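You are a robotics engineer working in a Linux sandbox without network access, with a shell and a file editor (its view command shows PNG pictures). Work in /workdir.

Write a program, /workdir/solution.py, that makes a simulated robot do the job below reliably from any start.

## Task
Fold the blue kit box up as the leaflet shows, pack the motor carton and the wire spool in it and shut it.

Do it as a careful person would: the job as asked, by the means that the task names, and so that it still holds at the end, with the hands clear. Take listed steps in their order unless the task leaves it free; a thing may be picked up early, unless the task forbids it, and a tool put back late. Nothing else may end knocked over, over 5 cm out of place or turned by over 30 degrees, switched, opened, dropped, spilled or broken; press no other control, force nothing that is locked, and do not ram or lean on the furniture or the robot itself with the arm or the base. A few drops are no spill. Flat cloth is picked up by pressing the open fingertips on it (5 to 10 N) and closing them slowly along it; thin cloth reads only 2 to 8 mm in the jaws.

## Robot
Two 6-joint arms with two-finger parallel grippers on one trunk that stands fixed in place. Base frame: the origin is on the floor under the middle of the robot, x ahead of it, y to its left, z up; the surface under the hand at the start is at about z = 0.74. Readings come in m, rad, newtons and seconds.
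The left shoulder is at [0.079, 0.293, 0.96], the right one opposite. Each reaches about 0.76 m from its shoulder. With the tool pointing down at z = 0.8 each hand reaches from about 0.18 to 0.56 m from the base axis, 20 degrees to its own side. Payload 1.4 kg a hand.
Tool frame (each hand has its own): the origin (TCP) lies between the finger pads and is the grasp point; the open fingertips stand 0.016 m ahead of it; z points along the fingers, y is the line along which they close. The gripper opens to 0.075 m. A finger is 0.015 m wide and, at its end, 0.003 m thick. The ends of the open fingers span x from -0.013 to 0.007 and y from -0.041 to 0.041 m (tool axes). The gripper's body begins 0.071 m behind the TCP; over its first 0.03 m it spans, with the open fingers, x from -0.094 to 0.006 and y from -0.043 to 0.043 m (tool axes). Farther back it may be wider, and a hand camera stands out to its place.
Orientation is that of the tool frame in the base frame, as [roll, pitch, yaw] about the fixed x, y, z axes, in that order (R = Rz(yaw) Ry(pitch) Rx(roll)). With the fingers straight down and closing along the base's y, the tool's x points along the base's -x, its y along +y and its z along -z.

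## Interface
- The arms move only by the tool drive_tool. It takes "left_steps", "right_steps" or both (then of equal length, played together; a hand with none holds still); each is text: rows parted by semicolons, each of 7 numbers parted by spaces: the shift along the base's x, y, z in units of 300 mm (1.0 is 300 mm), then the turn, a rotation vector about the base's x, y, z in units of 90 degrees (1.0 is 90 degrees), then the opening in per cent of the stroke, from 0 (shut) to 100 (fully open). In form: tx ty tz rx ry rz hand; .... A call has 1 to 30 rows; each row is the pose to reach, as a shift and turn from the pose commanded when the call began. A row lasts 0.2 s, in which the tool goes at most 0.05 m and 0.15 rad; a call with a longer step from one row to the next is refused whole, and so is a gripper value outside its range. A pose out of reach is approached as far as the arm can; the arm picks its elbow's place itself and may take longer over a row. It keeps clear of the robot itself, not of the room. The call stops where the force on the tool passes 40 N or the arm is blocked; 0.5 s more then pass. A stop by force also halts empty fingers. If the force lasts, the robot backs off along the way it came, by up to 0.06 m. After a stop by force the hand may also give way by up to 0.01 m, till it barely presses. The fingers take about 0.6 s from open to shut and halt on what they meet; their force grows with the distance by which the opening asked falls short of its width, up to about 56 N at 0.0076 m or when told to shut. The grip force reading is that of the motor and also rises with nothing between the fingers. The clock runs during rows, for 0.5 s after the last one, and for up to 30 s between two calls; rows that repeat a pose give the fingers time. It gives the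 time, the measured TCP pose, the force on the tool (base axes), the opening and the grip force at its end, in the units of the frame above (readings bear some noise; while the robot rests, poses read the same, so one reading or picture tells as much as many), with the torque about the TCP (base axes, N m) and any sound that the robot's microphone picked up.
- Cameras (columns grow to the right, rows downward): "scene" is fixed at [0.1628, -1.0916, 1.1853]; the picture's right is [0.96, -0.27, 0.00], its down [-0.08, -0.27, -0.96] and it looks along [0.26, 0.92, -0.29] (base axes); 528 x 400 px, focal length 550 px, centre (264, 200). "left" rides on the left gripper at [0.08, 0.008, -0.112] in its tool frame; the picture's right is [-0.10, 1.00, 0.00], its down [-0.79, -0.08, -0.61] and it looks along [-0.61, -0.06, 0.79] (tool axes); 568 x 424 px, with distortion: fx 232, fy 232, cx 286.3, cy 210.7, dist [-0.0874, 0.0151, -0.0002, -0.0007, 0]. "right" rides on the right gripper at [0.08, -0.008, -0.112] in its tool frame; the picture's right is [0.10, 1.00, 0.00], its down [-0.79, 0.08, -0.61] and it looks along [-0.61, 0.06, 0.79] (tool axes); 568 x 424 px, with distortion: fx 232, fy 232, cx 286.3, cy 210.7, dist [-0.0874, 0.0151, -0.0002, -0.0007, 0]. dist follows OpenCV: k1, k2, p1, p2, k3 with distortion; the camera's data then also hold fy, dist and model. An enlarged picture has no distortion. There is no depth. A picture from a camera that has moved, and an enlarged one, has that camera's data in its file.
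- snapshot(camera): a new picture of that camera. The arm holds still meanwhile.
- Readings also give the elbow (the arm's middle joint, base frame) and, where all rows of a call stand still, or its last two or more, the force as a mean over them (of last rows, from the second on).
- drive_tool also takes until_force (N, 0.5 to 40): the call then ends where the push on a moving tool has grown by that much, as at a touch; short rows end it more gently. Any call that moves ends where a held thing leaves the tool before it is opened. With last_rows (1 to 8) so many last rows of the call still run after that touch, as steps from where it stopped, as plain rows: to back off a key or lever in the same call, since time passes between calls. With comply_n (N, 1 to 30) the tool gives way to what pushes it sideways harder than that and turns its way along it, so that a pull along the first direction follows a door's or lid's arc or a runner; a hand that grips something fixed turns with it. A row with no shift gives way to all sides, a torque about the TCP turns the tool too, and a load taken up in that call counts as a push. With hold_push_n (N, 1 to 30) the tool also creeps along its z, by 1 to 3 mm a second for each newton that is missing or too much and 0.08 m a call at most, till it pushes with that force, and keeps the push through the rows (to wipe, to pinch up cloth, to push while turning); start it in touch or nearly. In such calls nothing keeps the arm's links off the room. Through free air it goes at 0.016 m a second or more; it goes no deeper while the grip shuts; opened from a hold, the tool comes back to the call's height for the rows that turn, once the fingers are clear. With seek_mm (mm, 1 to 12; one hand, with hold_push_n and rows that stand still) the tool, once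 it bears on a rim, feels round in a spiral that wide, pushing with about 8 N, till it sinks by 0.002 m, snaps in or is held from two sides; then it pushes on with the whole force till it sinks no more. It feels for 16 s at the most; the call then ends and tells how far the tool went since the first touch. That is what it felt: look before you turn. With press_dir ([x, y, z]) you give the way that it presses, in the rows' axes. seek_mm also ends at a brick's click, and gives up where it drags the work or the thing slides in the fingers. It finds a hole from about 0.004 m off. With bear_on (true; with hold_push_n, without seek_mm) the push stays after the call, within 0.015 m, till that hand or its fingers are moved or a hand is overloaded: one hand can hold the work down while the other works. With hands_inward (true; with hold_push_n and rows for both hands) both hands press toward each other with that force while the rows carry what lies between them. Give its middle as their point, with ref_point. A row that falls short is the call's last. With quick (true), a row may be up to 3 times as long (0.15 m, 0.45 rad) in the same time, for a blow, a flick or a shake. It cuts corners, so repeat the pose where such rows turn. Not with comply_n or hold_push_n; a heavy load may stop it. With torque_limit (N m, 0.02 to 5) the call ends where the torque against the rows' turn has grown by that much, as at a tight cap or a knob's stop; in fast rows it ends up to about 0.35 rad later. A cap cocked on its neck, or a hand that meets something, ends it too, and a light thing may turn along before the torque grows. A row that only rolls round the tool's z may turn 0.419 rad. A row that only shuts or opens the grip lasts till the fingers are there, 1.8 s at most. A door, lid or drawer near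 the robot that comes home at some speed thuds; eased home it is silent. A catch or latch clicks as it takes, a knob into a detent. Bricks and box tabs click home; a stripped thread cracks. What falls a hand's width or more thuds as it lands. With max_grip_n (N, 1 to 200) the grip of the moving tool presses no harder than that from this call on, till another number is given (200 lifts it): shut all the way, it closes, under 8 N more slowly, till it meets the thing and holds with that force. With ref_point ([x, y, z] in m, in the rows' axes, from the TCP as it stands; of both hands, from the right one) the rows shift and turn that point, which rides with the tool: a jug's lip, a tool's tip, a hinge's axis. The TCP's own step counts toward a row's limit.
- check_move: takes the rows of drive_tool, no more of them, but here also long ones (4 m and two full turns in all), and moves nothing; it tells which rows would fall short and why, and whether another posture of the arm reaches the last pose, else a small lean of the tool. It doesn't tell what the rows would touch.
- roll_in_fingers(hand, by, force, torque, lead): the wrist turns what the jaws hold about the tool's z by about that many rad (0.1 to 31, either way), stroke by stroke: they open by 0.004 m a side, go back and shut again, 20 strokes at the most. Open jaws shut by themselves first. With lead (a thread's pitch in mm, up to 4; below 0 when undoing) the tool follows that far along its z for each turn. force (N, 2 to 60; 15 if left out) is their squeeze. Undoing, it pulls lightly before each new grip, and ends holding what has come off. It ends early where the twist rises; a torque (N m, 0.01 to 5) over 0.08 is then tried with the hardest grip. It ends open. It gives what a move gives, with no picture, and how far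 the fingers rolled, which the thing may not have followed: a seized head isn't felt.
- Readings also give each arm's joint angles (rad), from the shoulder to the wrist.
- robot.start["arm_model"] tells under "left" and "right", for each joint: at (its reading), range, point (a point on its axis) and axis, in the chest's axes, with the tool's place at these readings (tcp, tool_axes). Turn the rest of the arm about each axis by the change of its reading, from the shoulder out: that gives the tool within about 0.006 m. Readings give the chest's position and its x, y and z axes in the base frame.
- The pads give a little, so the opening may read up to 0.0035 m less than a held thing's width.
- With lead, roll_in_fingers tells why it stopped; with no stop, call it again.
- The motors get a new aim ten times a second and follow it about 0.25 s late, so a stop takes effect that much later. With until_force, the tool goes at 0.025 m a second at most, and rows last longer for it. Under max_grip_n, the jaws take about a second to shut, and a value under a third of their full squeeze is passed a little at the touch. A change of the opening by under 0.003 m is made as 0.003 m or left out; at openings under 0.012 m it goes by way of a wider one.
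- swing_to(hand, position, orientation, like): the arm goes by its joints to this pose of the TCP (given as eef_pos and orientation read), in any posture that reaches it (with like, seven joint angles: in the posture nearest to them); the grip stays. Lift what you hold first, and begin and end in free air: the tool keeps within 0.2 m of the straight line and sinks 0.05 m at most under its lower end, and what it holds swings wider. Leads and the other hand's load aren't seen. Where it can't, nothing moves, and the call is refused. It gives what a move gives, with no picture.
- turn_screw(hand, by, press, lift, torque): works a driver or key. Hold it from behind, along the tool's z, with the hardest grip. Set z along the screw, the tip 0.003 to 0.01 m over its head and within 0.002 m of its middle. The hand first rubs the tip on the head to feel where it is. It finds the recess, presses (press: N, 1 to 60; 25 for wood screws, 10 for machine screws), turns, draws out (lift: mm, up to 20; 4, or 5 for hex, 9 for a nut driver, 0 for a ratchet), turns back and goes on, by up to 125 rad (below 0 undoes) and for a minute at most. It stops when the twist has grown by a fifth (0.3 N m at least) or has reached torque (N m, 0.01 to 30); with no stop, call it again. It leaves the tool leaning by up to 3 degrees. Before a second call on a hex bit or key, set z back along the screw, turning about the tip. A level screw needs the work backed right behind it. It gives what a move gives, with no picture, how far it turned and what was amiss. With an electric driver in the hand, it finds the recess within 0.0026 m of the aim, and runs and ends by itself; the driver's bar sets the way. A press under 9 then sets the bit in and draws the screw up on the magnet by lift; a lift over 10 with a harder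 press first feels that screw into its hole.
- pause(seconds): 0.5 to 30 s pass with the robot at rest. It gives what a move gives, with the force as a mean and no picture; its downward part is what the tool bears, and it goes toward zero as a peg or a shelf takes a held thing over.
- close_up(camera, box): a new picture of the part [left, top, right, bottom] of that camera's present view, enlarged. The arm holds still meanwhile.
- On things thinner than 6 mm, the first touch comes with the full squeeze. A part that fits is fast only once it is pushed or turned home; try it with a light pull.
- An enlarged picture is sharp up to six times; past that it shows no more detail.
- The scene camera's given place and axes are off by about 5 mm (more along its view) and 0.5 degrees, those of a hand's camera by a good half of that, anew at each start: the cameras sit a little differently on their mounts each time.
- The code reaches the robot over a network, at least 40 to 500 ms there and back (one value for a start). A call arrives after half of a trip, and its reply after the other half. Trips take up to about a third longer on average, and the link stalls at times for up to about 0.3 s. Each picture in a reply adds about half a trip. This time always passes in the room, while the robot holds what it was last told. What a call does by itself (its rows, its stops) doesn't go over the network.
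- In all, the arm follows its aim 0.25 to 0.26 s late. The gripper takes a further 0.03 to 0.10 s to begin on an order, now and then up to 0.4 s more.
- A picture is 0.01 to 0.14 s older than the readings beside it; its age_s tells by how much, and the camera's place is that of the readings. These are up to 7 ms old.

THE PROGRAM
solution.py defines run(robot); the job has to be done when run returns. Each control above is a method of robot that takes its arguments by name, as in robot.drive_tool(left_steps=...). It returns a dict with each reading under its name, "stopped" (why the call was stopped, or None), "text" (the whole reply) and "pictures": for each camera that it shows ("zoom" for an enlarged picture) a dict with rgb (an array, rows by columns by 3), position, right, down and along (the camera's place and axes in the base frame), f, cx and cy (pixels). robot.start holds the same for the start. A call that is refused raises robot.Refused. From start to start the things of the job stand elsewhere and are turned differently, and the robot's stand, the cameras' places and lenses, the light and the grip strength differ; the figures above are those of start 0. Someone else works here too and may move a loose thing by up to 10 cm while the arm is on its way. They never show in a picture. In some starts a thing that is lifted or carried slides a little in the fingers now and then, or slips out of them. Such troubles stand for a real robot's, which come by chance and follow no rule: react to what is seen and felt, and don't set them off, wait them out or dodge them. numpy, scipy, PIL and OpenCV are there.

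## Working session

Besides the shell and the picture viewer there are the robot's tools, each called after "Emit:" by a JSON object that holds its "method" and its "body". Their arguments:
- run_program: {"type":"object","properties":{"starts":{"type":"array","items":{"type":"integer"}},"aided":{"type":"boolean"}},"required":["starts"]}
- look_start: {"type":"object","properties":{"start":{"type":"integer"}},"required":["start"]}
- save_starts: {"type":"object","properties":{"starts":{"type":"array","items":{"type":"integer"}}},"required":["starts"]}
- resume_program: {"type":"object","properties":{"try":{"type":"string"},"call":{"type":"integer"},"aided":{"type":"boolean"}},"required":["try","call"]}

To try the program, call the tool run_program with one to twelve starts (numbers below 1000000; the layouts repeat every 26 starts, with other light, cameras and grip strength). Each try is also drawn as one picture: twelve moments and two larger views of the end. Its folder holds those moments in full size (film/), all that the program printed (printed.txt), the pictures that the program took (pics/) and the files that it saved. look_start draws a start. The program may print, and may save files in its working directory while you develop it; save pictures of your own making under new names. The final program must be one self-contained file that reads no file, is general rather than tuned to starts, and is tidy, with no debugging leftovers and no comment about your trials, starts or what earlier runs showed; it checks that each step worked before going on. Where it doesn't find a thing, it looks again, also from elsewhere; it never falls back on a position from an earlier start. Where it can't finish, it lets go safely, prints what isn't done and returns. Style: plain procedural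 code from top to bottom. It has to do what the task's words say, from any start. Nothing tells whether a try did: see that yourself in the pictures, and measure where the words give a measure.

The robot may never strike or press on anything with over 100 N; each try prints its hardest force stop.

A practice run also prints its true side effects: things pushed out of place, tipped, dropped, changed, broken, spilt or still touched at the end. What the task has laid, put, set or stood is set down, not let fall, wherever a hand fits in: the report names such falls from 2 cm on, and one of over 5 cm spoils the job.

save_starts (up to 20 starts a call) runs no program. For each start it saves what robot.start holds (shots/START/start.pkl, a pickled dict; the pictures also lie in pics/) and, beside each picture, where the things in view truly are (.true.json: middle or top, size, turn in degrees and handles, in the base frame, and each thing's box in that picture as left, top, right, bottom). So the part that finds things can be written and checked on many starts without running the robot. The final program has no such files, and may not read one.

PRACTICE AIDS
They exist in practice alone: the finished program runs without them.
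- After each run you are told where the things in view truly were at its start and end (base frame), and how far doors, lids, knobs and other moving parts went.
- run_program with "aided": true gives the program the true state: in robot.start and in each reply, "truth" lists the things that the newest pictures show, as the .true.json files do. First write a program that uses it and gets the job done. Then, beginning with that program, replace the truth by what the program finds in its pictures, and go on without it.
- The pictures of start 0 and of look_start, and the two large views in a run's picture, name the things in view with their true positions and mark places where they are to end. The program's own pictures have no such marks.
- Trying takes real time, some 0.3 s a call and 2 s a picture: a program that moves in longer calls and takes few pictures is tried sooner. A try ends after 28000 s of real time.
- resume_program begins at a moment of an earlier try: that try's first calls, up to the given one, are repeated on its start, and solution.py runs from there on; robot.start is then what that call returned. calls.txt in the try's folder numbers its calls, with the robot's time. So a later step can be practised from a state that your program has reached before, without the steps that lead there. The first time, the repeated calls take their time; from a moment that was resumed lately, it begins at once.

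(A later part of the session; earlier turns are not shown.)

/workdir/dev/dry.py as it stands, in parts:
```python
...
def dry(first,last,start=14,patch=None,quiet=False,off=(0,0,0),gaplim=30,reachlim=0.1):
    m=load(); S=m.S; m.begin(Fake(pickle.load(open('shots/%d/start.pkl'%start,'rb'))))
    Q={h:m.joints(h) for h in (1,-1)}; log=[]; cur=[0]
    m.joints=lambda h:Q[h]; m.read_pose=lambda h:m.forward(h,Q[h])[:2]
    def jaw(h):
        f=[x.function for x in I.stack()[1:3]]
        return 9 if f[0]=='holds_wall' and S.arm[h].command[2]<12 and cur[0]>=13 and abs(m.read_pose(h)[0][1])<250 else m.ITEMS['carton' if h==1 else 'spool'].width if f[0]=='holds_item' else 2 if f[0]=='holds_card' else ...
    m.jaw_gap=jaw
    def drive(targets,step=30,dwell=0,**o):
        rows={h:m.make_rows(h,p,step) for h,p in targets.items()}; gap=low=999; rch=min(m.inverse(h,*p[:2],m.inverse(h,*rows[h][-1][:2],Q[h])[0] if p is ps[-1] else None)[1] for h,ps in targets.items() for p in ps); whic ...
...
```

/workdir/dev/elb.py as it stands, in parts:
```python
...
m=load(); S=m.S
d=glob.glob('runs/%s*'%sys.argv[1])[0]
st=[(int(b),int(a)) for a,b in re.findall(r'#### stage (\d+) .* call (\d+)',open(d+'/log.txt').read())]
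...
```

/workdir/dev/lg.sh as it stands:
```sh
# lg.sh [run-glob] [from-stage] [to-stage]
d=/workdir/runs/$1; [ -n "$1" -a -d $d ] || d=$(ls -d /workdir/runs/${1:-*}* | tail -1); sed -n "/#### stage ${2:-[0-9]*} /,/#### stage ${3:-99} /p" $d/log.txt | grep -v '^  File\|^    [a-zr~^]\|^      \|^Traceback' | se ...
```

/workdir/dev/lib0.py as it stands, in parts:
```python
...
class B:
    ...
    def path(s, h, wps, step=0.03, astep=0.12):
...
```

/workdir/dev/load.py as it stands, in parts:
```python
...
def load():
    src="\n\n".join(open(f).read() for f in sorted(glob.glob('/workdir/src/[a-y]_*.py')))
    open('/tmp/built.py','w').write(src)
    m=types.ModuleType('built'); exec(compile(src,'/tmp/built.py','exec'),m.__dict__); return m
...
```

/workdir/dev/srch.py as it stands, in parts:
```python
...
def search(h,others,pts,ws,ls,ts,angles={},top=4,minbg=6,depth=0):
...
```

```bash
cd /workdir; for r in 086_start7 086_start10 086_start9; do echo == $r; sh dev/lg.sh $r 13 14 | awk '/jaws 0/{p=1} p' | grep -v "travel\|> .* 5[5-9] \|l 10 120" | head -30; done
```

```text
== 086_start7
 374 r jaws 0 > 8.3 box(-4,3,-0,t0) sR=87 top=57
 375 r -73 -37 14 > -74 -39 13 F0,-4,2 g13 box(-4,3,-0,t0) top=51 in=122 
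 376 r -73 -37 14 > -73 -38 13 F-0,-3,3 g12 box(-4,3,-0,t0) 
 377 l 58 1 85 > 62 6 77 F1,-0,-1 g0 box(-4,3,-0,t0) 
LOOK 379 l 192/0.87 ok [412. -20.2 88. ] err [3.9 0.1 0.5] top 57/52 cpu0.2
 382 l -58 90 87 > -59 91 87 F-0,0,0 g0 box(-0,4,-0,t0) 
 385 l -71 70 50 > -70 73 49 b-1,-1,-0 F4,3,7 g0 box(-0,4,-0,t0) top=52 
 386 l -71 70 50 > -69 74 47 b-1,-1,-0 F-1,0,15 g0 box(-0,5,-0,t0) top=54 in=120 
 387 l -71 70 50 > -65 77 42 b-1,-1,-0 F1,-1,23 g0 box(-0,5,-0,t0) top=69 in=106 sL=88 
 388 r -70 -38 13 > -71 -38 5 F-2,2,4 g12 box(-0,5,-0,t0) 
 389 l -71 70 50 > -64 79 37 b-1,-1,-0 F1,-0,25 g0 box(-0,5,-0,t0) 
 390 r -70 -38 13 > -71 -38 5 F-1,-1,6 g12 box(-0,5,-0,t0) 
 391 l -71 70 50 > -64 79 36 b-1,-1,-0 F-1,-1,28 g0 box(-0,5,-0,t0) 
 392 r -70 -38 13 > -70 -37 1 F-1,1,7 g12 box(-0,5,-0,t0) 
 393 r -70 -38 13 > -70 -38 3 F-0,-0,1 g12 box(-0,5,-0,t0) 
 394 l -58 90 85 > -60 87 83 F-1,-1,-0 g0 box(-0,5,-0,t0) top=66 in=110 
 395 r -70 -38 3 > -69 -38 3 F-1,3,2 g12 box(1,4,1,t0) 
 396 r -70 -38 3 > -69 -38 3 F-2,2,2 g12 box(1,4,1,t0) 
LOOK 399 l 179/0.83 ok [412. -18.6 88.4] err [ 3.9 0.7 -0.2] top 57/66 in 121/110 cpu0.2
 401 l -56 89 86 > -57 89 87 F-0,-1,-0 g0 box(-1,4,0,t0) 
 404 l -71 70 50 > -70 72 49 b-1,-2,-1 F1,1,4 g0 box(-1,4,0,t0) 
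 405 l -71 70 50 > -69 74 46 b-1,-2,-1 F-0,-1,16 g0 box(-1,4,0,t0) top=70 in=107 
 406 l -71 70 50 > -66 77 42 b-1,-2,-1 F0,-1,24 g0 box(-1,4,0,t0) 
 407 r -71 -38 3 > -72 -39 1 F0,-4,10 g12 box(-1,4,0,t0) 
 408 l -71 70 50 > -64 78 37 b-1,-2,-1 F1,0,26 g0 box(-1,4,0,t0) 
 409 r -71 -38 3 > -72 -38 1 F-1,-2,9 g12 box(-1,4,0,t0) 
 410 l -71 70 50 > -64 79 36 b-1,-2,-1 F0,1,29 g0 box(-1,4,0,t0) 
 411 r -71 -38 3 > -72 -38 1 F-0,-2,10 g12 box(-1,4,0,t0) 
 412 r -71 -38 3 > -71 -39 3 F3,-6,3 g12 box(-1,4,0,t0) 
 413 l -58 90 85 > -58 87 83 F-1,-1,-1 g0 box(-1,4,0,t0) top=67 in=109 
== 086_start10
 370 r jaws 0 > 8.3 box(-2,2,1,t0) top=57
 371 r -73 -39 13 > -74 -41 13 F-0,-2,2 g14 box(-2,2,1,t0) top=50 in=122 
 372 r -73 -39 13 > -74 -41 13 F-1,-1,3 g14 box(-3,2,1,t0) 
 373 l 57 -0 85 > 62 5 75 F-1,0,-1 g0 box(-2,2,1,t0) 
LOOK 375 l 190/0.85 ok [413.3 -21.8 88.1] err [ 5.1 -3.2 -0.5] top 57/50 cpu0.2
 378 l -56 89 85 > -57 89 86 F-3,-2,-0 g0 box(3,5,0,t0) 
 382 l -71 70 50 > -69 72 51 b2,-1,-3 F1,2,7 g0 box(3,5,0,t0) 
 383 l -71 70 50 > -68 73 49 b2,-1,-3 F1,2,16 g0 box(3,5,0,t0) top=53 in=119 
 384 l -71 70 50 > -63 75 44 b2,-1,-3 F2,2,26 g0 box(3,5,0,t0) top=70 in=104 
 385 r -69 -37 12 > -70 -37 6 F-1,-1,6 g13 box(3,5,0,t0) 
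 386 l -71 70 50 > -61 76 39 b2,-1,-3 F3,2,28 g0 box(3,5,0,t0) 
 387 r -69 -37 12 > -70 -37 6 F-1,2,6 g13 box(3,5,0,t0) 
 388 l -71 70 50 > -61 76 39 b2,-1,-3 F2,1,31 g0 box(3,5,0,t0) 
 389 r -69 -37 12 > -69 -37 4 F0,0,6 g13 box(3,5,0,t0) 
 390 r -69 -37 12 > -69 -37 5 F-2,1,1 g13 box(3,5,0,t0) 
 391 l -58 90 85 > -60 87 82 F2,1,0 g0 box(3,5,0,t0) top=66 in=109 
 392 r -69 -37 5 > -69 -38 4 F0,-0,3 g13 box(3,5,0,t0) 
 393 r -69 -37 5 > -69 -38 4 F-0,-2,2 g13 box(3,5,0,t0) 
LOOK 396 l 178/0.84 ok [413. -21.7 88.4] err [ 4.9 -3.1 -0.2] top 57/65 in 121/110 cpu0.2
 398 l -56 88 86 > -57 89 86 F-1,1,0 g0 box(3,5,0,t0) 
 403 l -71 70 50 > -72 73 50 b-2,2,-2 F1,-0,5 g0 box(3,5,0,t0) GAP -2
 404 l -71 70 50 > -70 74 48 b-2,2,-2 F0,1,17 g0 box(3,5,0,t0) top=70 in=105 GAP -3
 405 l -71 70 50 > -66 76 44 b-2,2,-2 F2,1,24 g0 box(3,5,0,t0) GAP -4
 406 r -70 -38 4 > -70 -38 2 F-0,-2,9 g13 box(3,5,0,t0) GAP -5
 407 l -71 70 50 > -64 77 40 b-2,2,-2 F3,2,27 g0 box(3,5,0,t0) GAP -3
 408 r -70 -38 4 > -70 -38 2 F1,-2,10 g13 box(3,5,0,t0) GAP -3
 409 l -71 70 50 > -63 77 39 b-2,2,-2 F2,1,30 g0 box(3,5,0,t0) GAP -2
 410 r -70 -38 4 > -71 -37 2 F0,1,10 g13 box(3,5,0,t0) GAP -3
 411 r -70 -38 4 > -69 -38 4 F-1,2,4 g13 box(3,5,0,t0) GAP -1
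 412 l -58 90 85 > -60 88 83 F-3,-2,-0 g0 box(3,5,0,t0) top=66 in=109 
== 086_start9
 361 r jaws 0 > 8.1 box(-5,5,0,t0) top=56 sL=88
 362 r -78 -36 16 > -76 -37 15 F-1,2,3 g12 box(-5,5,0,t0) top=51 
 363 r -78 -36 16 > -76 -37 15 F-3,2,2 g12 box(-5,5,0,t0) in=122 
 364 l 58 -2 85 > 63 1 73 F-1,-0,-1 g0 box(-2,5,0,t0) 
LOOK 366 l 174/0.81 ok [414.9 -18.9 88.7] err [ 5.5 -0.5 0.2] top 57/53 cpu0.1
 369 l -59 90 86 > -59 90 86 F-1,1,0 g0 box(0,5,-0,t0) 
 372 l -71 70 50 > -69 71 49 b0,-3,-1 F3,2,6 g0 box(0,5,-0,t0) 
 373 l -71 70 50 > -67 73 46 b0,-3,-1 F0,1,15 g0 box(0,5,-0,t0) in=120 top=55 
 374 l -71 70 50 > -64 77 40 b0,-3,-1 F-0,1,23 g0 box(0,5,-0,t0) in=108 top=69 
 375 r -72 -36 15 > -72 -37 7 F-2,2,6 g11 box(0,5,-0,t0) 
 376 l -71 70 50 > -63 78 36 b0,-3,-1 F-2,0,26 g0 box(0,5,-0,t0) 
 377 r -72 -36 15 > -72 -38 6 F-1,1,6 g12 box(0,5,-0,t0) 
 ! 378 stopped in row 9 (left hand): the arm was blocked; the commanded pose is now the measured one
 379 l -71 70 50 > -70 70 49 b0,-3,-1 F1,-0,3 g0 box(0,5,-0,t0) in=114 top=65 CUT 
 380 r -72 -36 15 > -73 -37 4 F-1,3,0 g9 box(0,5,-0,t0) 
 381 l -58 90 85 > -52 96 71 F-4,-1,-1 g0 box(0,5,-0,t0) 
 382 r -74 -38 4 > -74 -39 4 F0,0,3 g14 box(-2,4,-0,t0) top=58 
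 383 r -74 -38 4 > -74 -39 4 F0,-2,3 g14 box(-2,4,-0,t0) 
LOOK 387 l 160/0.75 ok [415. -22.2 88.6] err [ 4.5 -1.9 0.1] in 121/116 cpu0.1
 389 l -56 89 84 > -57 88 84 F1,0,0 g0 box(2,5,-0,t0) 
 394 l -71 70 50 > -69 70 49 b-3,2,0 F-1,1,4 g0 box(2,5,-0,t0) 
 395 l -71 70 50 > -69 74 45 b-3,2,0 F-1,-1,15 g0 box(2,5,-0,t0) in=107 top=68 
 396 l -71 70 50 > -66 77 40 b-3,2,0 F-1,-0,23 g0 box(2,5,-0,t0) 
 397 r -70 -39 4 > -71 -40 4 F0,-0,8 g14 box(2,5,-0,t0) 
 398 l -71 70 50 > -65 79 37 b-3,2,0 F-2,-0,25 g0 box(2,5,-0,t0) 
 399 r -70 -39 4 > -71 -40 4 F1,-1,10 g14 box(2,5,-0,t0) 
 ! 400 stopped in row 9 (left hand): the arm was blocked; the commanded pose is now the measured one
 401 l -71 70 50 > -72 69 49 b-3,2,0 F1,0,2 g0 box(2,5,-0,t0) in=109 top=66 CUT 
 402 r -70 -39 4 > -71 -39 4 F-0,0,3 g13 box(2,5,-0,t0) 
 403 l -58 90 85 > -49 97 68 F-2,-1,-0 g0 box(2,5,-0,t0) 
```

```bash
cd /workdir; for r in 086_start0 086_start6 086_start20; do echo == $r; grep -h "SEAT\|### stage 1[4-9]\|### stage 2" runs/$r/log.txt | sed 's/#### stage//; s/call.*top/top/; s/time.*//' | tr '\n' ';' | cut -c1-700; echo; sh dev/lg.sh $r 23 99 | tail -17 | cut -c1-130; done;  sh dev/lg.sh 086_start9 13 14 | tail -22 | cut -c1-140
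```

```text
== 086_start0
 2 move the spool out of the way top -0.0 ; 14 fold the left back ear in top 79.8 ; 15 fold the right back ear in top 79.9 ; 16 fold the back wall up top 79.9 ; 17 fold the left wing top 79.4 ; 18 fold the right wing top 79.2 ; 19 fold the lid's flap top 79.1 ; 20 turn the box for packing top 79.0 ;SEAT top 76.0 > 89.6; 21 pack the carton top 89.6 ; 22 pack the spool top 89.6 ; 23 shut the lid top 89.6 ;SEAT top 87.2 > 89.6;

 647 l -2 10 60 > -2 9 60 b0,0,-8 F1,0,1 g0  lid=80 
 647 r -66 10 54 > -66 10 54 b2,1,-2 F-1,-1,1 g0  
 648 r -121 10 114 > -119 11 110 F1,1,-1 g0  flap=94 
 649 l -3 10 49 > -4 9 42 b0,0,-8 F-0,-0,3 g0  bk=90 lid=92 flap=88 
 650 l -4 10 44 > -4 9 40 F0,-1,7 g0  
 651 l -4 9 160 > -5 10 163 F6,6,-2 g0  
 652 l travel 373 20 150 > 371 20 149  
 653 r travel -68 83 106 > -70 82 106  
LOOK 654 r 181/0.81 ok [432.6 -60.3 103.3] err [-0.6 0.2 0.7] top 77/90 in 102/90 lid 94/92 cpu1.3
 655 r travel -67 84 106 > -68 83 105  
LOOK 656 r 100/0.47? 11/0.05? FAILED [432.6 -60.3 103.3] err [-0.6 0.2 0.7] top 77/90 in 102/90 bk 52/90 lid 46/92 flap 80/88 cpu2
 657 r travel -117 95 104 > -115 97 102  
LOOK 658 r 102/0.43? 98/0.40? FAILED [432.6 -60.3 103.3] err [-0.6 0.2 0.7] top 77/90 in 102/90 bk 52/90 lid 46/92 flap 80/88 cpu2
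 659 r travel -42 106 164 > -44 105 162  
LOOK 660 r 119/0.34? 24/0.10? FAILED [432.6 -60.3 103.3] err [-0.6 0.2 0.7] top 77/90 in 102/90 bk 52/90 lid 46/92 flap 80/88 cpu2
 661 r travel -210 155 150 > -209 155 149  
#### end 24 call 661 time 1160.7 real 782
== 086_start6
 2 move the spool out of the way top -0.0 ; 14 fold the left back ear in top 78.9 ; 15 fold the right back ear in top 77.4 ; 16 fold the back wall up top 77.9 ; 17 fold the left wing top 77.3 ; 18 fold the right wing top 77.2 ; 19 fold the lid's flap top 77.2 ; 20 turn the box for packing top 77.1 ;SEAT top 74.5 > 92.1; 21 pack the carton top 92.1 ; 22 pack the spool top 92.1 ; 23 shut the lid top 92.1 ;SEAT top 89.7 > 92.7;

 647 l -2 10 59 > -1 10 60 b0,0,-7 F1,0,2 g0 box(2,1,0,t0) 
 647 r -66 10 53 > -65 11 52 b1,2,-3 F-0,1,-0 g0 box(2,1,0,t0) 
 648 r -120 11 112 > -117 12 108 F0,1,-1 g0 box(2,1,0,t0) flap=91 
 649 l -3 10 49 > -4 10 43 b0,0,-7 F5,3,3 g0 box(2,1,0,t0) bk=90 lid=93 flap=87 
 650 l -4 10 44 > -5 10 42 F1,-1,9 g0 box(2,1,0,t0) 
 651 l -5 10 160 > -4 12 153 F1,1,0 g0 box(2,1,0,t0) bk=87 
 652 l travel 370 20 150 > 369 21 149 box(2,1,0,t0) 
 653 r travel -68 83 106 > -71 85 104 box(2,1,0,t0) 
LOOK 654 r 180/0.78 ok [433.9 -56.2 102.8] err [ 2.7 -1.7 -0.4] in 102/86 top 77/93 bk 84/87 beL 95/90 lid 98/92 cpu1.3
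 655 r travel -68 83 106 > -69 83 106 box(2,2,0,t0) 
LOOK 656 r 105/0.48? 105/0.48? FAILED [433.9 -56.2 102.8] err [ 2.7 -1.7 -0.4] in 102/86 top 77/93 bk 52/87 beL 95/90 lid 46/92 fl
 657 r travel -118 94 104 > -116 94 103 box(2,2,0,t0) 
LOOK 658 r 178/0.64? 173/0.64? FAILED [433.9 -56.2 102.8] err [ 2.7 -1.7 -0.4] in 102/86 top 77/93 beL 95/90 lid 46/92 flap 80/88 
 659 r travel -43 105 164 > -44 105 164 box(2,2,0,t0) 
LOOK 660 r 137/0.47? 15/0.05? FAILED [433.9 -56.2 102.8] err [ 2.7 -1.7 -0.4] in 102/86 top 77/93 bk 52/87 beL 95/90 lid 46/92 fla
 661 r travel -215 155 150 > -212 155 151 box(2,2,0,t0) 
#### end 24 call 661 time 1177.3 real 763
== 086_start20
 2 move the spool out of the way top -0.0 ; 14 fold the left back ear in top 79.2 ; 15 fold the right back ear in top 79.3 ; 16 fold the back wall up top 79.4 ; 17 fold the left wing top 78.9 ; 18 fold the right wing top 78.8 ; 19 fold the lid's flap top 78.5 ; 20 turn the box for packing top 78.4 ;SEAT top 75.4 > 92.2; 21 pack the carton top 92.2 ; 22 pack the spool top 92.2 ; 23 shut the lid top 92.2 ;SEAT top 89.4 > 92.2;

 641 l -2 10 59 > -1 8 57 b-1,-0,-7 F3,0,1 g0  lid=86 flap=95 
 641 r -66 10 53 > -66 9 53 b2,0,-1 F-0,1,1 g0  
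 642 r -121 9 113 > -120 11 108 F0,1,-1 g0  flap=91 
 643 l -3 10 49 > -4 8 44 b-1,-0,-7 F3,1,3 g0  bk=90 lid=92 flap=88 
 644 l -4 10 44 > -4 8 43 F3,0,7 g0  
 645 l -4 8 160 > -3 11 158 F-5,-5,1 g0  bk=88 
 646 l travel 375 18 150 > 372 17 148  
 647 r travel -67 84 106 > -70 82 105  
LOOK 648 r 181/0.78 ok [434.4 -62.2 103.2] err [ 0.8 0.4 -0.4] in 102/87 top 77/92 lid 95/92 cpu1.0
 649 r travel -67 84 106 > -69 84 105  
LOOK 650 r 109/0.53? 109/0.53? FAILED [434.4 -62.2 103.2] err [ 0.8 0.4 -0.4] in 102/87 top 77/92 bk 52/88 lid 46/92 flap 80/88 cp
 651 r travel -117 95 104 > -116 96 104  
LOOK 652 r 173/0.66? 170/0.66? FAILED [434.4 -62.2 103.2] err [ 0.8 0.4 -0.4] in 102/87 top 77/92 lid 46/92 flap 80/88 cpu2.7
 653 r travel -42 106 164 > -45 108 161  
LOOK 654 r 133/0.45? 6/0.04? FAILED [434.4 -62.2 103.2] err [ 0.8 0.4 -0.4] in 102/87 top 77/92 bk 52/88 lid 46/92 flap 80/88 cpu2
 655 r travel -208 156 150 > -205 157 148  
#### end 24 call 655 time 1132.1 real 763
 450 r -63 -39 42 > -63 -38 36 b6,2,2 F-5,3,0 g43  
 451 r -62 -39 38 > -62 -38 33 b6,2,2 F-5,3,2 g43  
 452 r -62 -39 38 > -62 -38 33 b6,1,6 F-4,1,1 g43  
 453 r -61 -39 32 > -61 -38 31 b6,1,6 F-5,1,2 g42  in=74 fr=84 feR=88 
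 454 r -61 -39 25 > -61 -38 28 b6,1,6 F-3,-2,2 g40  in=78 top=40 fr=86 
 455 r -63 -39 22 > -62 -38 24 b6,0,4 F-8,5,4 g32  in=94 fr=89 feR=91 
 456 r -65 -39 19 > -62 -39 22 b6,0,2 F-6,1,4 g30 box(2,0,0,t0) in=96 top=44 sR=85 
 457 r -67 -39 18 > -64 -39 20 b6,0,0 F-4,-2,4 g24 box(2,-1,0,t0) in=102 top=48 
 458 r -70 -39 15 > -67 -39 17 b6,0,-1 F-8,5,6 g15 box(2,-1,0,t0) in=111 top=56 sR=87 
 ! 459 stopped in row 1 (right hand): the held thing left the tool; the commanded pose is now the measured one
 460 r -72 -39 14 > -73 -39 17 b6,0,-3 F-0,-0,-2 g11  in=118 top=59 sL=88 CUT 
 461 r jaws 0 > 8.3  in=119 fr=91
 462 r -74 -39 16 > -73 -39 16 F1,-2,3 g12  in=116 
 463 r -74 -39 16 > -73 -39 15 F-0,-1,4 g12  
 464 l 60 3 85 > 62 6 75 F-0,0,-1 g0  
 465 l 10 120 120 > 13 121 112 F-3,-2,-1 g0  
LOOK 466 l 169/0.79 ok [416.4 -15.1 90.1] err [ 5.9 -0.8 0.6] in 121/116 cpu0.2
 S.reply = S.robot.swing_to(hand=HAND[hand], position=(position / 1000).tolist(),
 _N[0] += 1; rep = getattr(s.r, k)(**kw); s.up(rep)
Refused: it found no way there; nothing moved

#### end 13 call 468 time 754.1 real 508
```

```bash
cd /workdir; cat dev/lk.py dev/load.py; ls dev; nproc
```

```text
# lk.py run call [call...]  replays looks offline and draws the fit to /tmp/m.png
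import sys; sys.path.insert(0,'/workdir/dev')
from load import *
import json,cv2,os
from PIL import Image
def looks(run):
    d='/workdir/runs/'+run
    calls=[int(l.split()[0]) for l in open(d+'/calls.txt') if 'snapshot' in l]
    pics=sorted(p for p in glob.glob(d+'/pics/*.png') if ('left' in p or 'right' in p) and not os.path.basename(p).startswith('000'))
    pic=dict(zip(calls[::-1],pics[::-1])); f=open(d+'/looks.pkl','rb')
    while True:
        try: keep,p,A=pickle.load(f)
        except EOFError: return
        keep,h,unknown,o,n=pickle.loads(keep); yield n,keep,h,unknown,o,p,A,pic[n]
def setup(m,keep,path):
    j=json.load(open(path[:-3]+'json')); j=j.get('camera',j) if isinstance(j.get('camera'),dict) else j; j['rgb']=np.array(Image.open(path).convert('RGB'))
    vars(m.S).update(keep); m.S.robot=Fake(None); m.S.robot.pic=j; return j
def draw(m,h,j):
    pic=m.take_picture(h); R,t=m.box_in_camera(h,pic,m.S.state); im=cv2.resize(((j['rgb']/255.)**0.7*255).astype('u1'),None,fx=1.5,fy=1.5)
    _,px,out,_=m.visible_rims(pic,R,t,m.S.angles); off,found=m.find_rims(pic,px,out,3)
    for p,f in zip(px,found): cv2.circle(im,tuple(np.round((p+0.5)*1.5-0.5).astype(int).tolist()),1,(0,255,0) if f else (255,0,0),-1)
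    return im
if __name__=='__main__':
    m=load(); ims=[]; want=[int(a) for a in sys.argv[2:]]
    for n,keep,h,unknown,o,p,A,path in looks(sys.argv[1]):
        if n in want:
            j=setup(m,keep,path); before=dict(m.S.angles); ok=m.look(h,*unknown,**o)
            print(n,ok,unknown,m.S.state[-3:],' '.join('%s %.0f>%.0f/%s'%(k,before[k],a,'%.0f'%A[k] if k in A else '?') for k,a in m.S.angles.items() if abs(a-A.get(k,before[k]))>2))
            ims.append(draw(m,h,j))
    while len(ims)>2 and len(ims)%2: ims.append(ims[0]*0)
    Image.fromarray(np.hstack(ims) if len(ims)<3 else np.vstack([np.hstack(ims[i:i+2]) for i in range(0,len(ims),2)])).save('/tmp/m.png')
import glob,types,sys,pickle,numpy as np
np.set_printoptions(precision=2,suppress=True,linewidth=200)
def load():
    src="\n\n".join(open(f).read() for f in sorted(glob.glob('/workdir/src/[a-y]_*.py')))
    open('/tmp/built.py','w').write(src)
    m=types.ModuleType('built'); exec(compile(src,'/tmp/built.py','exec'),m.__dict__); return m
class Fake:
    def __init__(s,start): s.start=start; s.pic=None
    def snapshot(s,camera): return {'pictures':{camera:s.pic}}
__pycache__
b.sh
bench.py
cal1.py
cal2.py
cal3.py
coll.py
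dry.py
e1.py
e10.py
e11.py
e12.py
e13.py
e14.py
e15.py
e16.py
e17.py
e18.py
e19.py
e2.py
e20.py
e21.py
e22.py
e23.py
e24.py
e25.py
e26.py
e27.py
e28.py
e29.py
e3.py
e30.py
e31.py
e32.py
e33.py
e34.py
e35.py
e36.py
e37.py
e38.py
e39.py
e4.py
e40.py
e41.py
e42.py
e43.py
e44.py
e45.py
e46.py
e47.py
e48.py
e5.py
e6.py
e7.py
e8.py
e9.py
ed.py
elb.py
fitcoll.py
fitk.py
harness.py
kin.py
lg.sh
lib0.py
lib1.py
lk.py
load.py
mk.sh
mont.py
off.py
pc.py
r1.py
r2.py
spheres.pkl
srch.py
t1.py
t2.py
t3.py
t4.py
t5.py
t6.py
t7.py
vis.py
x1.py
x2.py
x3.py
x4.py
x_body.py
x_coll.py
2
```

```bash
cd /workdir; cat > dev/lstat.py <<'E'
# lstat.py glob...   per stage: looks ok/failed and the large errors
import sys,glob,re,collections
st=collections.OrderedDict()
for g in sys.argv[1:]:
  for d in sorted(glob.glob('runs/%s*'%g)):
    stage=''
    for l in open(d+'/log.txt'):
        if l.startswith('#### stage'): stage=' '.join(l.split(' call')[0].split()[3:])
        if l.startswith('LOOK'):
            s=st.setdefault(stage,[0,0,[]]); ok=' ok ' in l; s[0]+=1; s[1]+=not ok
            if ok and 'err' in l:
                e=[float(x) for x in re.search(r'err \[(.*?)\]',l).group(1).split()]
                big=['%s%s/%s'%m for m in re.findall(r'(\w+) (-?\d+)/(-?\d+)',l.split('err')[1]) if abs(int(m[1])-int(m[2]))>14 and m[0] not in('top','in')]
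                if big or max(abs(e[0]),abs(e[1]))>6.5: s[2].append('%s:%s %s%s'%(d[5:].replace('_start','.'),l.split()[1],','.join(big),' xy%.0f,%.0f'%tuple(e[:2]) if max(abs(e[0]),abs(e[1]))>6.5 else ''))
for k,(n,f,b) in st.items(): print(k,n,'failed',f,'; '.join(b)[:400])
E
python dev/lstat.py 085 086
```

```text
find the blank 68 failed 5 085.10:4  xy-9,4; 085.10:9  xy-10,-7; 085.10:11  xy-10,-10; 085.17:4  xy-3,-8; 085.17:6  xy-0,-10; 085.17:9  xy-1,-9; 085.17:11  xy-2,-9; 085.20:4  xy7,7; 085.4:4  xy-4,11; 085.4:6  xy-11,3; 085.4:9  xy-9,1; 085.4:11  xy-8,2; 085.5:6  xy8,-3; 085.6:4  xy9,3; 085.6:6  xy8,-1; 085.6:15  xy29,-6; 085.7:9  xy-7,-8; 085.7:11  xy-7,-8; 085.9:4  xy-10,3; 085.9:6  xy-11,1; 086.0:4  xy-2,8; 086.0:6  xy-8,1
lay the blank straight 50 failed 0 085.10:42  xy-7,-9; 085.10:73  xy-6,-7; 085.10:89  xy-6,-7; 085.17:70  xy-3,-7; 085.17:98  xy-4,-10; 085.17:116  xy-4,-8; 085.17:132  xy-4,-8; 085.4:69  xy-8,1; 085.4:89  xy-8,1; 085.4:105  xy-8,0; 085.6:60  xy33,-7; 085.6:84  xy33,-6; 085.6:100  xy32,-5; 085.6:115  xy32,-5; 085.6:129  xy32,-5; 085.6:143  xy31,-5; 085.7:54  xy-8,-5; 085.7:77  xy-8,-6; 085.7:94  xy-8,-6; 085.9:97  xy6,7; 086.0:75  
calibrate the hands 256 failed 1 
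fold the right side up 76 failed 0 
fold the left side up 45 failed 0 
fold the left front ear in 39 failed 0 
fold the right front ear in 40 failed 0 085.6:320 feL93/55
turn the box 26 failed 0 085.6:324 feL93/55; 085.6:336 feL95/55
fold the front wall up 39 failed 0 085.6:338 feL95/55; 085.6:343 feL95/55; 085.6:363 feL93/58; 086.6:314 beL2/-13; 086.6:319 beL2/-13; 086.6:339 feR93/58,beL2/-13
roll the front wall over and lock it 100 failed 0 085.6:365 feL92/58; 085.6:370 feL94/58; 085.6:398  xy7,0; 085.6:449 feL95/77; 085.9:359  xy5,-9; 085.9:557  xy5,-10; 086.6:341 feR89/58,beL2/-13; 086.6:346 feR89/58,beL2/-13; 086.6:378 beL2/-13; 086.6:398 beL2/-13; 086.7:548 feL102/87; 086.7:562 feL103/87; 086.7:567 feL103/87
fold the left back ear in 23 failed 4 
fold the right back ear in 31 failed 9 
fold the back wall up 18 failed 0 
fold the left wing 6 failed 0 
fold the right wing 8 failed 2 
fold the lid's flap 12 failed 6 
turn the box for packing 12 failed 0 
pack the carton 12 failed 0 
pack the spool 12 failed 0 
shut the lid 51 failed 35 085.17:714 fr90/56; 085.17:774 sL90/72,wL87/13,fr90/20,wR86/11 xy8,-4
square the right side 51 failed 3 086.17:257 sR19/86; 086.17:262 sR18/86; 086.17:268 sR18/86; 086.17:278 sR19/86,beR8/-10; 086.4:208 sR16/86; 086.4:213 sR16/86; 086.4:219 sR16/86; 086.4:231 sR47/86
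square the left side 36 failed 0 
```

```bash
cd /workdir; sh dev/lg.sh 085_start6 0 5 | grep "LOOK\|###" | cut -c1-120 | head -44; sh dev/lg.sh 086_start6 10 11 | cut -c1-140;  sh dev/lg.sh 085_start6 7 9 | tail -24 | cut -c1-140
```

```text
#### stage 0 find the blank call 0 time 0.0 real 0
LOOK 4 l 21/0.05? 333/0.77 ok [437.4 21.4 -40.5] err [9.4 3.4 0.5] cpu0.5
LOOK 6 l 325/0.72 ok [435.5 16.8 -40.9] err [ 7.5 -1.2 0.1] cpu0.2
LOOK 9 r 20/0.05? 56/0.15? FAILED [435.5 16.8 -40.9] err [ 7.5 -1.2 0.1] cpu0.6
LOOK 11 r 22/0.04? 112/0.26? FAILED [435.5 16.8 -40.9] err [ 7.5 -1.2 0.1] cpu0.7
LOOK 13 r 19/0.05? 83/0.28? FAILED [435.5 16.8 -40.9] err [ 7.5 -1.2 0.1] cpu0.6
LOOK 15 r 35/0.08? 480/0.90 ok [456.7 12. -40.5] err [28.7 -6. 0.5] cpu0.7
#### stage 1 move the carton out of the way call 16 time 28.2 real 18
#### stage 2 move the spool out of the way call 37 time 57.3 real 33
#### stage 3 lay the blank straight call 58 time 82.7 real 46
LOOK 60 r 321/0.83 ok [460.7 10.7 -42.3] err [32.7 -7.3 -1.3] cpu0.2
LOOK 84 r 334/0.85 ok [394.6 0.8 -9.4] err [32.6 -6.2 -1.4] cpu0.2
LOOK 100 r 350/0.90 ok [391.1 -0.3 -5. ] err [32.1 -5.3 -1. ] cpu0.2
LOOK 115 r 357/0.91 ok [390.2 0.2 -4.5] err [32.2 -4.8 -0.5] cpu0.2
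LOOK 129 r 336/0.88 ok [389.5 0.1 -4. ] err [31.5 -4.9 -0. ] cpu0.3
LOOK 143 r 348/0.90 ok [388.4 0.3 -3.5] err [31.4 -4.7 -0.5] cpu0.2
#### stage 4 calibrate the hands call 143 time 207.7 real 113
LOOK 145 r 357/0.84 ok [390.5 2.3 -3.3] err [0. 0. 0.] cpu0.2
LOOK 147 r 357/0.88 ok [389. 1.7 -3.1] err [0. 0. 0.] cpu0.2
LOOK 149 r 276/0.90 ok [387.2 2.1 -3.4] err [0. 0. 0.] cpu0.3
LOOK 151 r 313/0.84 ok [389.7 3. -3.6] err [0. 0. 0.] cpu0.2
LOOK 153 r 298/0.84 ok [389.4 2.8 -3.8] err [0. 0. 0.] cpu0.2
LOOK 155 r 403/0.89 ok [389.1 2.1 -3.9] err [0. 0. 0.] cpu0.2
LOOK 157 r 430/0.90 ok [389. 2.7 -3.9] err [0. 0. 0.] cpu0.3
LOOK 159 r 322/0.81 ok [389. 1.6 -4.1] err [0. 0. 0.] cpu0.2
LOOK 162 l 299/0.69 126/0.32? ok [379. 6.7 -3.3] err [0. 0. 0.] cpu0.5
LOOK 164 l 332/0.84 ok [378.8 6.9 -3.3] err [0. 0. 0.] cpu0.2
LOOK 166 l 274/0.86 ok [377.3 7.3 -3.1] err [0. 0. 0.] cpu0.2
LOOK 168 l 246/0.70 ok [376. 8.4 -2.9] err [0. 0. 0.] cpu0.3
LOOK 170 l 258/0.70 258/0.70 ok [375.7 8.2 -2.9] err [0. 0. 0.] cpu0.6
LOOK 172 l 409/0.82 ok [375.6 8.2 -2.9] err [0. 0. 0.] cpu0.3
LOOK 174 l 390/0.82 ok [375.6 8. -3. ] err [0. 0. 0.] cpu0.2
LOOK 176 l 283/0.72 ok [375.5 8.3 -2.9] err [0. 0. 0.] cpu0.2
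#### stage 5 fold the right side up call 177 time 266.6 real 147
#### stage 10 fold the right front ear in call 273 top -0.0 time 463.8 real 277
 274 l travel -70 82 106 > -71 80 106  
LOOK 275 l 226/0.81 ok [376.7 -0.3 -2.8] err [0.4 0.2 0.1] feL 88/91 feR -6/-5 sL 80/85 beL -2/-13 cpu1.2
 276 l travel 70 45 78 > 68 46 80  
 277 l 70 45 11 > 71 46 14 F-0,-1,1 g0  
 278 l 70 45 11 > 69 46 11 b-1,-1,-3 F-1,1,-0 g0  
 279 l 70 45 3 > 66 50 3 b-1,-1,-3 F1,-0,15 g0  
 280 r travel -62 -88 106 > -61 -89 108  
LOOK 281 r 153/0.87 ok [376.9 -0.1 -2.6] err [0.7 0.4 0.2] beL -2/-13 cpu0.1
 282 r travel -98 -110 93 > -96 -111 92  
 ! 283 right hand out of reach, approached as far as the arm can: row 3 (row 3: the arm would meet the robot's body; short by 0.009 m and 0.
 283 r -108 -93 20 > -107 -96 37 F1,-4,10 g57  CUT 
 ! 284 right hand out of reach, approached as far as the arm can: row 1 (row 1: the arm would meet the robot's body; short by 0.016 m and 0.
 284 r -108 -93 20 > -107 -96 37 b-1,3,-15 F1,-5,8 g57  CUT 
 ! 285 right hand out of reach, approached as far as the arm can: row 1 (row 1: the arm would meet the robot's body; short by 0.018 m and 0.
 285 r -108 -93 20 > -107 -96 37 b-2,4,-20 F2,-3,10 g57  CUT 
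 ! 286 right hand out of reach, approached as far as the arm can: row 1 (row 1: the arm would meet the robot's body; short by 0.018 m and 0.
 286 r -108 -93 20 > -107 -96 37 b-2,4,-20 F2,-4,9 g57  CUT 
 287 r jaws 0 > 1.9 box(1,-1,1,t1) feR=36 sR=76
 289 r -41 -77 22 > -57 -36 30 b-2,4,-19 F-6,2,18 g13 box(24,-9,-17,t0) feR=94 sL=76 sR=95 
 290 r -72 -54 25 > -59 -33 31 b-2,4,-19 F-3,-2,22 g5 box(24,-9,-17,t0) 
 291 r -59 -33 31 > -59 -33 31 F-4,-3,6 g4 box(24,-9,-16,t0) 
 292 r jaws 24 > 23.7 box(24,-9,-16,t0) 
 293 r -64 -58 96 > -67 -54 85 F0,0,-1 g24 box(24,-9,-16,t0) 
 295 r travel -62 -88 106 > -64 -87 103 box(24,-9,-16,t0) 
LOOK 296 r 287/0.84 ok [403.6 -7.6 -18.7] err [3.4 2.9 0.2] feR 93/94 beL -2/-13 cpu1.3
 297 l 51 59 85 > 48 58 80 F-0,-0,-0 g0 box(-2,-4,-0,t0) 
 298 l travel -168 268 150 > -167 268 151 box(-2,-4,-0,t0) 
#### stage 11 turn the box call 298 top -0.0 time 512.2 real 308
 299 r jaws 40 > 40.0 box(1,3,0,t0) sR=72
 300 r -23 -78 88 > -23 -80 84 F-0,-1,-2 g40 box(1,3,0,t0) 
 301 r travel -55 -300 150 > -53 -299 150 box(1,3,0,t0) 
 302 l travel -66 85 106 > -65 86 108 box(1,3,0,t0) 
LOOK 303 l 280/0.86 ok [384.5 2.4 -0.3] err [-1.1 -0.9 -0.4] fr -3/0 feR 0/-1 sR 77/72 beR -4/-1 cpu1.2
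 304 l travel 70 45 78 > 68 45 81  
 305 l 70 45 11 > 71 45 15 F0,-1,2 g0  
 306 l 70 45 11 > 70 45 11 b-1,0,-4 F-0,0,-1 g0  
 307 l 70 45 3 > 68 49 3 b-1,0,-4 F-3,1,16 g0  
 308 r travel -66 -85 106 > -64 -86 107  
LOOK 309 r 160/0.82 ok [384.7 2. -0.5] err [-0.8 -1.4 -0.6] sR 77/72 beR -4/-1 cpu0.2
 310 r travel -98 -115 91 > -96 -116 90  
 311 r -108 -91 21 > -109 -90 21 F-1,0,1 g55  
 312 r jaws 0 > 1.9  feL=55 feR=36 sL=80
 314 r -41 -79 23 > -47 -76 24 F1,-0,-0 g2 box(-2,2,-2,t0) feR=157 sR=75 
 315 r -72 -57 28 > -73 -57 30 F-1,1,3 g2  feR=94 
 316 r -73 -57 30 > -74 -58 30 F-0,-1,-0 g2  
 317 r jaws 24 > 24.1  feR=92 sR=72
 318 r -73 -85 94 > -77 -86 91 F1,0,-2 g24  
 319 r travel -65 -85 106 > -68 -85 104  
LOOK 320 r 177/0.75 ok [384.8 2.9 -1.2] err [ 1.3 -0.4 0.7] feL 93/55 feR 91/92 beR -4/-1 cpu1.1
 321 l 66 48 85 > 63 47 81 F-4,2,-1 g0  
 322 l travel -61 296 150 > -58 296 150  
#### stage 9 turn the box call 322 time 549.3 real 328
```

```bash
cd /workdir; python - <<'E'
import json,glob,numpy as np
for s in range(26):
    seen={}
    for f in glob.glob('shots/%d/pics/*.true.json'%s):
        j=json.load(open(f)); L=j if isinstance(j,list) else j.get('things',j)
        for t in (L if isinstance(L,list) else []): seen[t['name']]=t
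    print(s,' | '.join('%s %s %s y%s'%(k[:14],np.round(np.array(t.get('centre',t.get('top')))*1e3).astype(int).tolist(),np.round(np.array(t.get('size',[0]))*1e3).astype(int).tolist(),t.get('yaw')) for k,t in seen.items() if 'box' not in k and 'carton' not in k and 'spool' not in k)[:170])
E
```

```text
0 
1 
2 
3 
4 
5 duster [692, 500, 760] [0] yNone | orange t-shirt [738, -401, 772] [0] yNone
6 
7 
8 duster [692, 350, 760] [0] yNone
9 
10 
11 
12 duster [592, 500, 760] [0] yNone
13 
14 
15 
16 
17 
18 
19 duster [692, 350, 760] [0] yNone
20 
21 
22 
23 
24 duster [692, 400, 760] [0] yNone
25 
```

```bash
cd /workdir; python - <<'E'
import json,glob,numpy as np,cv2,sys
sys.path.insert(0,'dev')
from load import *
m=load()
ims=[]
for s in range(26):
    st=pickle.load(open('shots/%d/start.pkl'%s,'rb')); p=st['pictures']['scene']
    xs=np.arange(560,860,2.); ys=np.arange(330,-330,-2.)
    G=np.stack(np.meshgrid(xs,ys,742,indexing='xy'),-1)[:,:,0]/1e3-p['position']
    z=G@p['along']; u=p['cx']+p['f']*(G@p['right'])/z; v=p['cy']+p['f']*(G@p['down'])/z
    im=cv2.remap(p['rgb'],u.astype('f4')-.5,v.astype('f4')-.5,cv2.INTER_LINEAR); im=((im/255.)**0.7*255).astype('u1').copy()
    for x in (690,): cv2.line(im,(int((x-560)/2),0),(int((x-560)/2),329),(255,0,0),1)
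    for y in (-85,85): cv2.line(im,(0,int((330-y)/2)),(30,int((330-y)/2)),(0,255,0),1)
    cv2.putText(im,str(s),(2,14),0,0.5,(255,255,0),1); ims.append(im)
ims+= [ims[0]*0]
from PIL import Image
Image.fromarray(np.vstack([np.hstack(ims[i:i+9]) for i in (0,9,18)])).save('/tmp/m.png')
E
```

```text
(no output)
```

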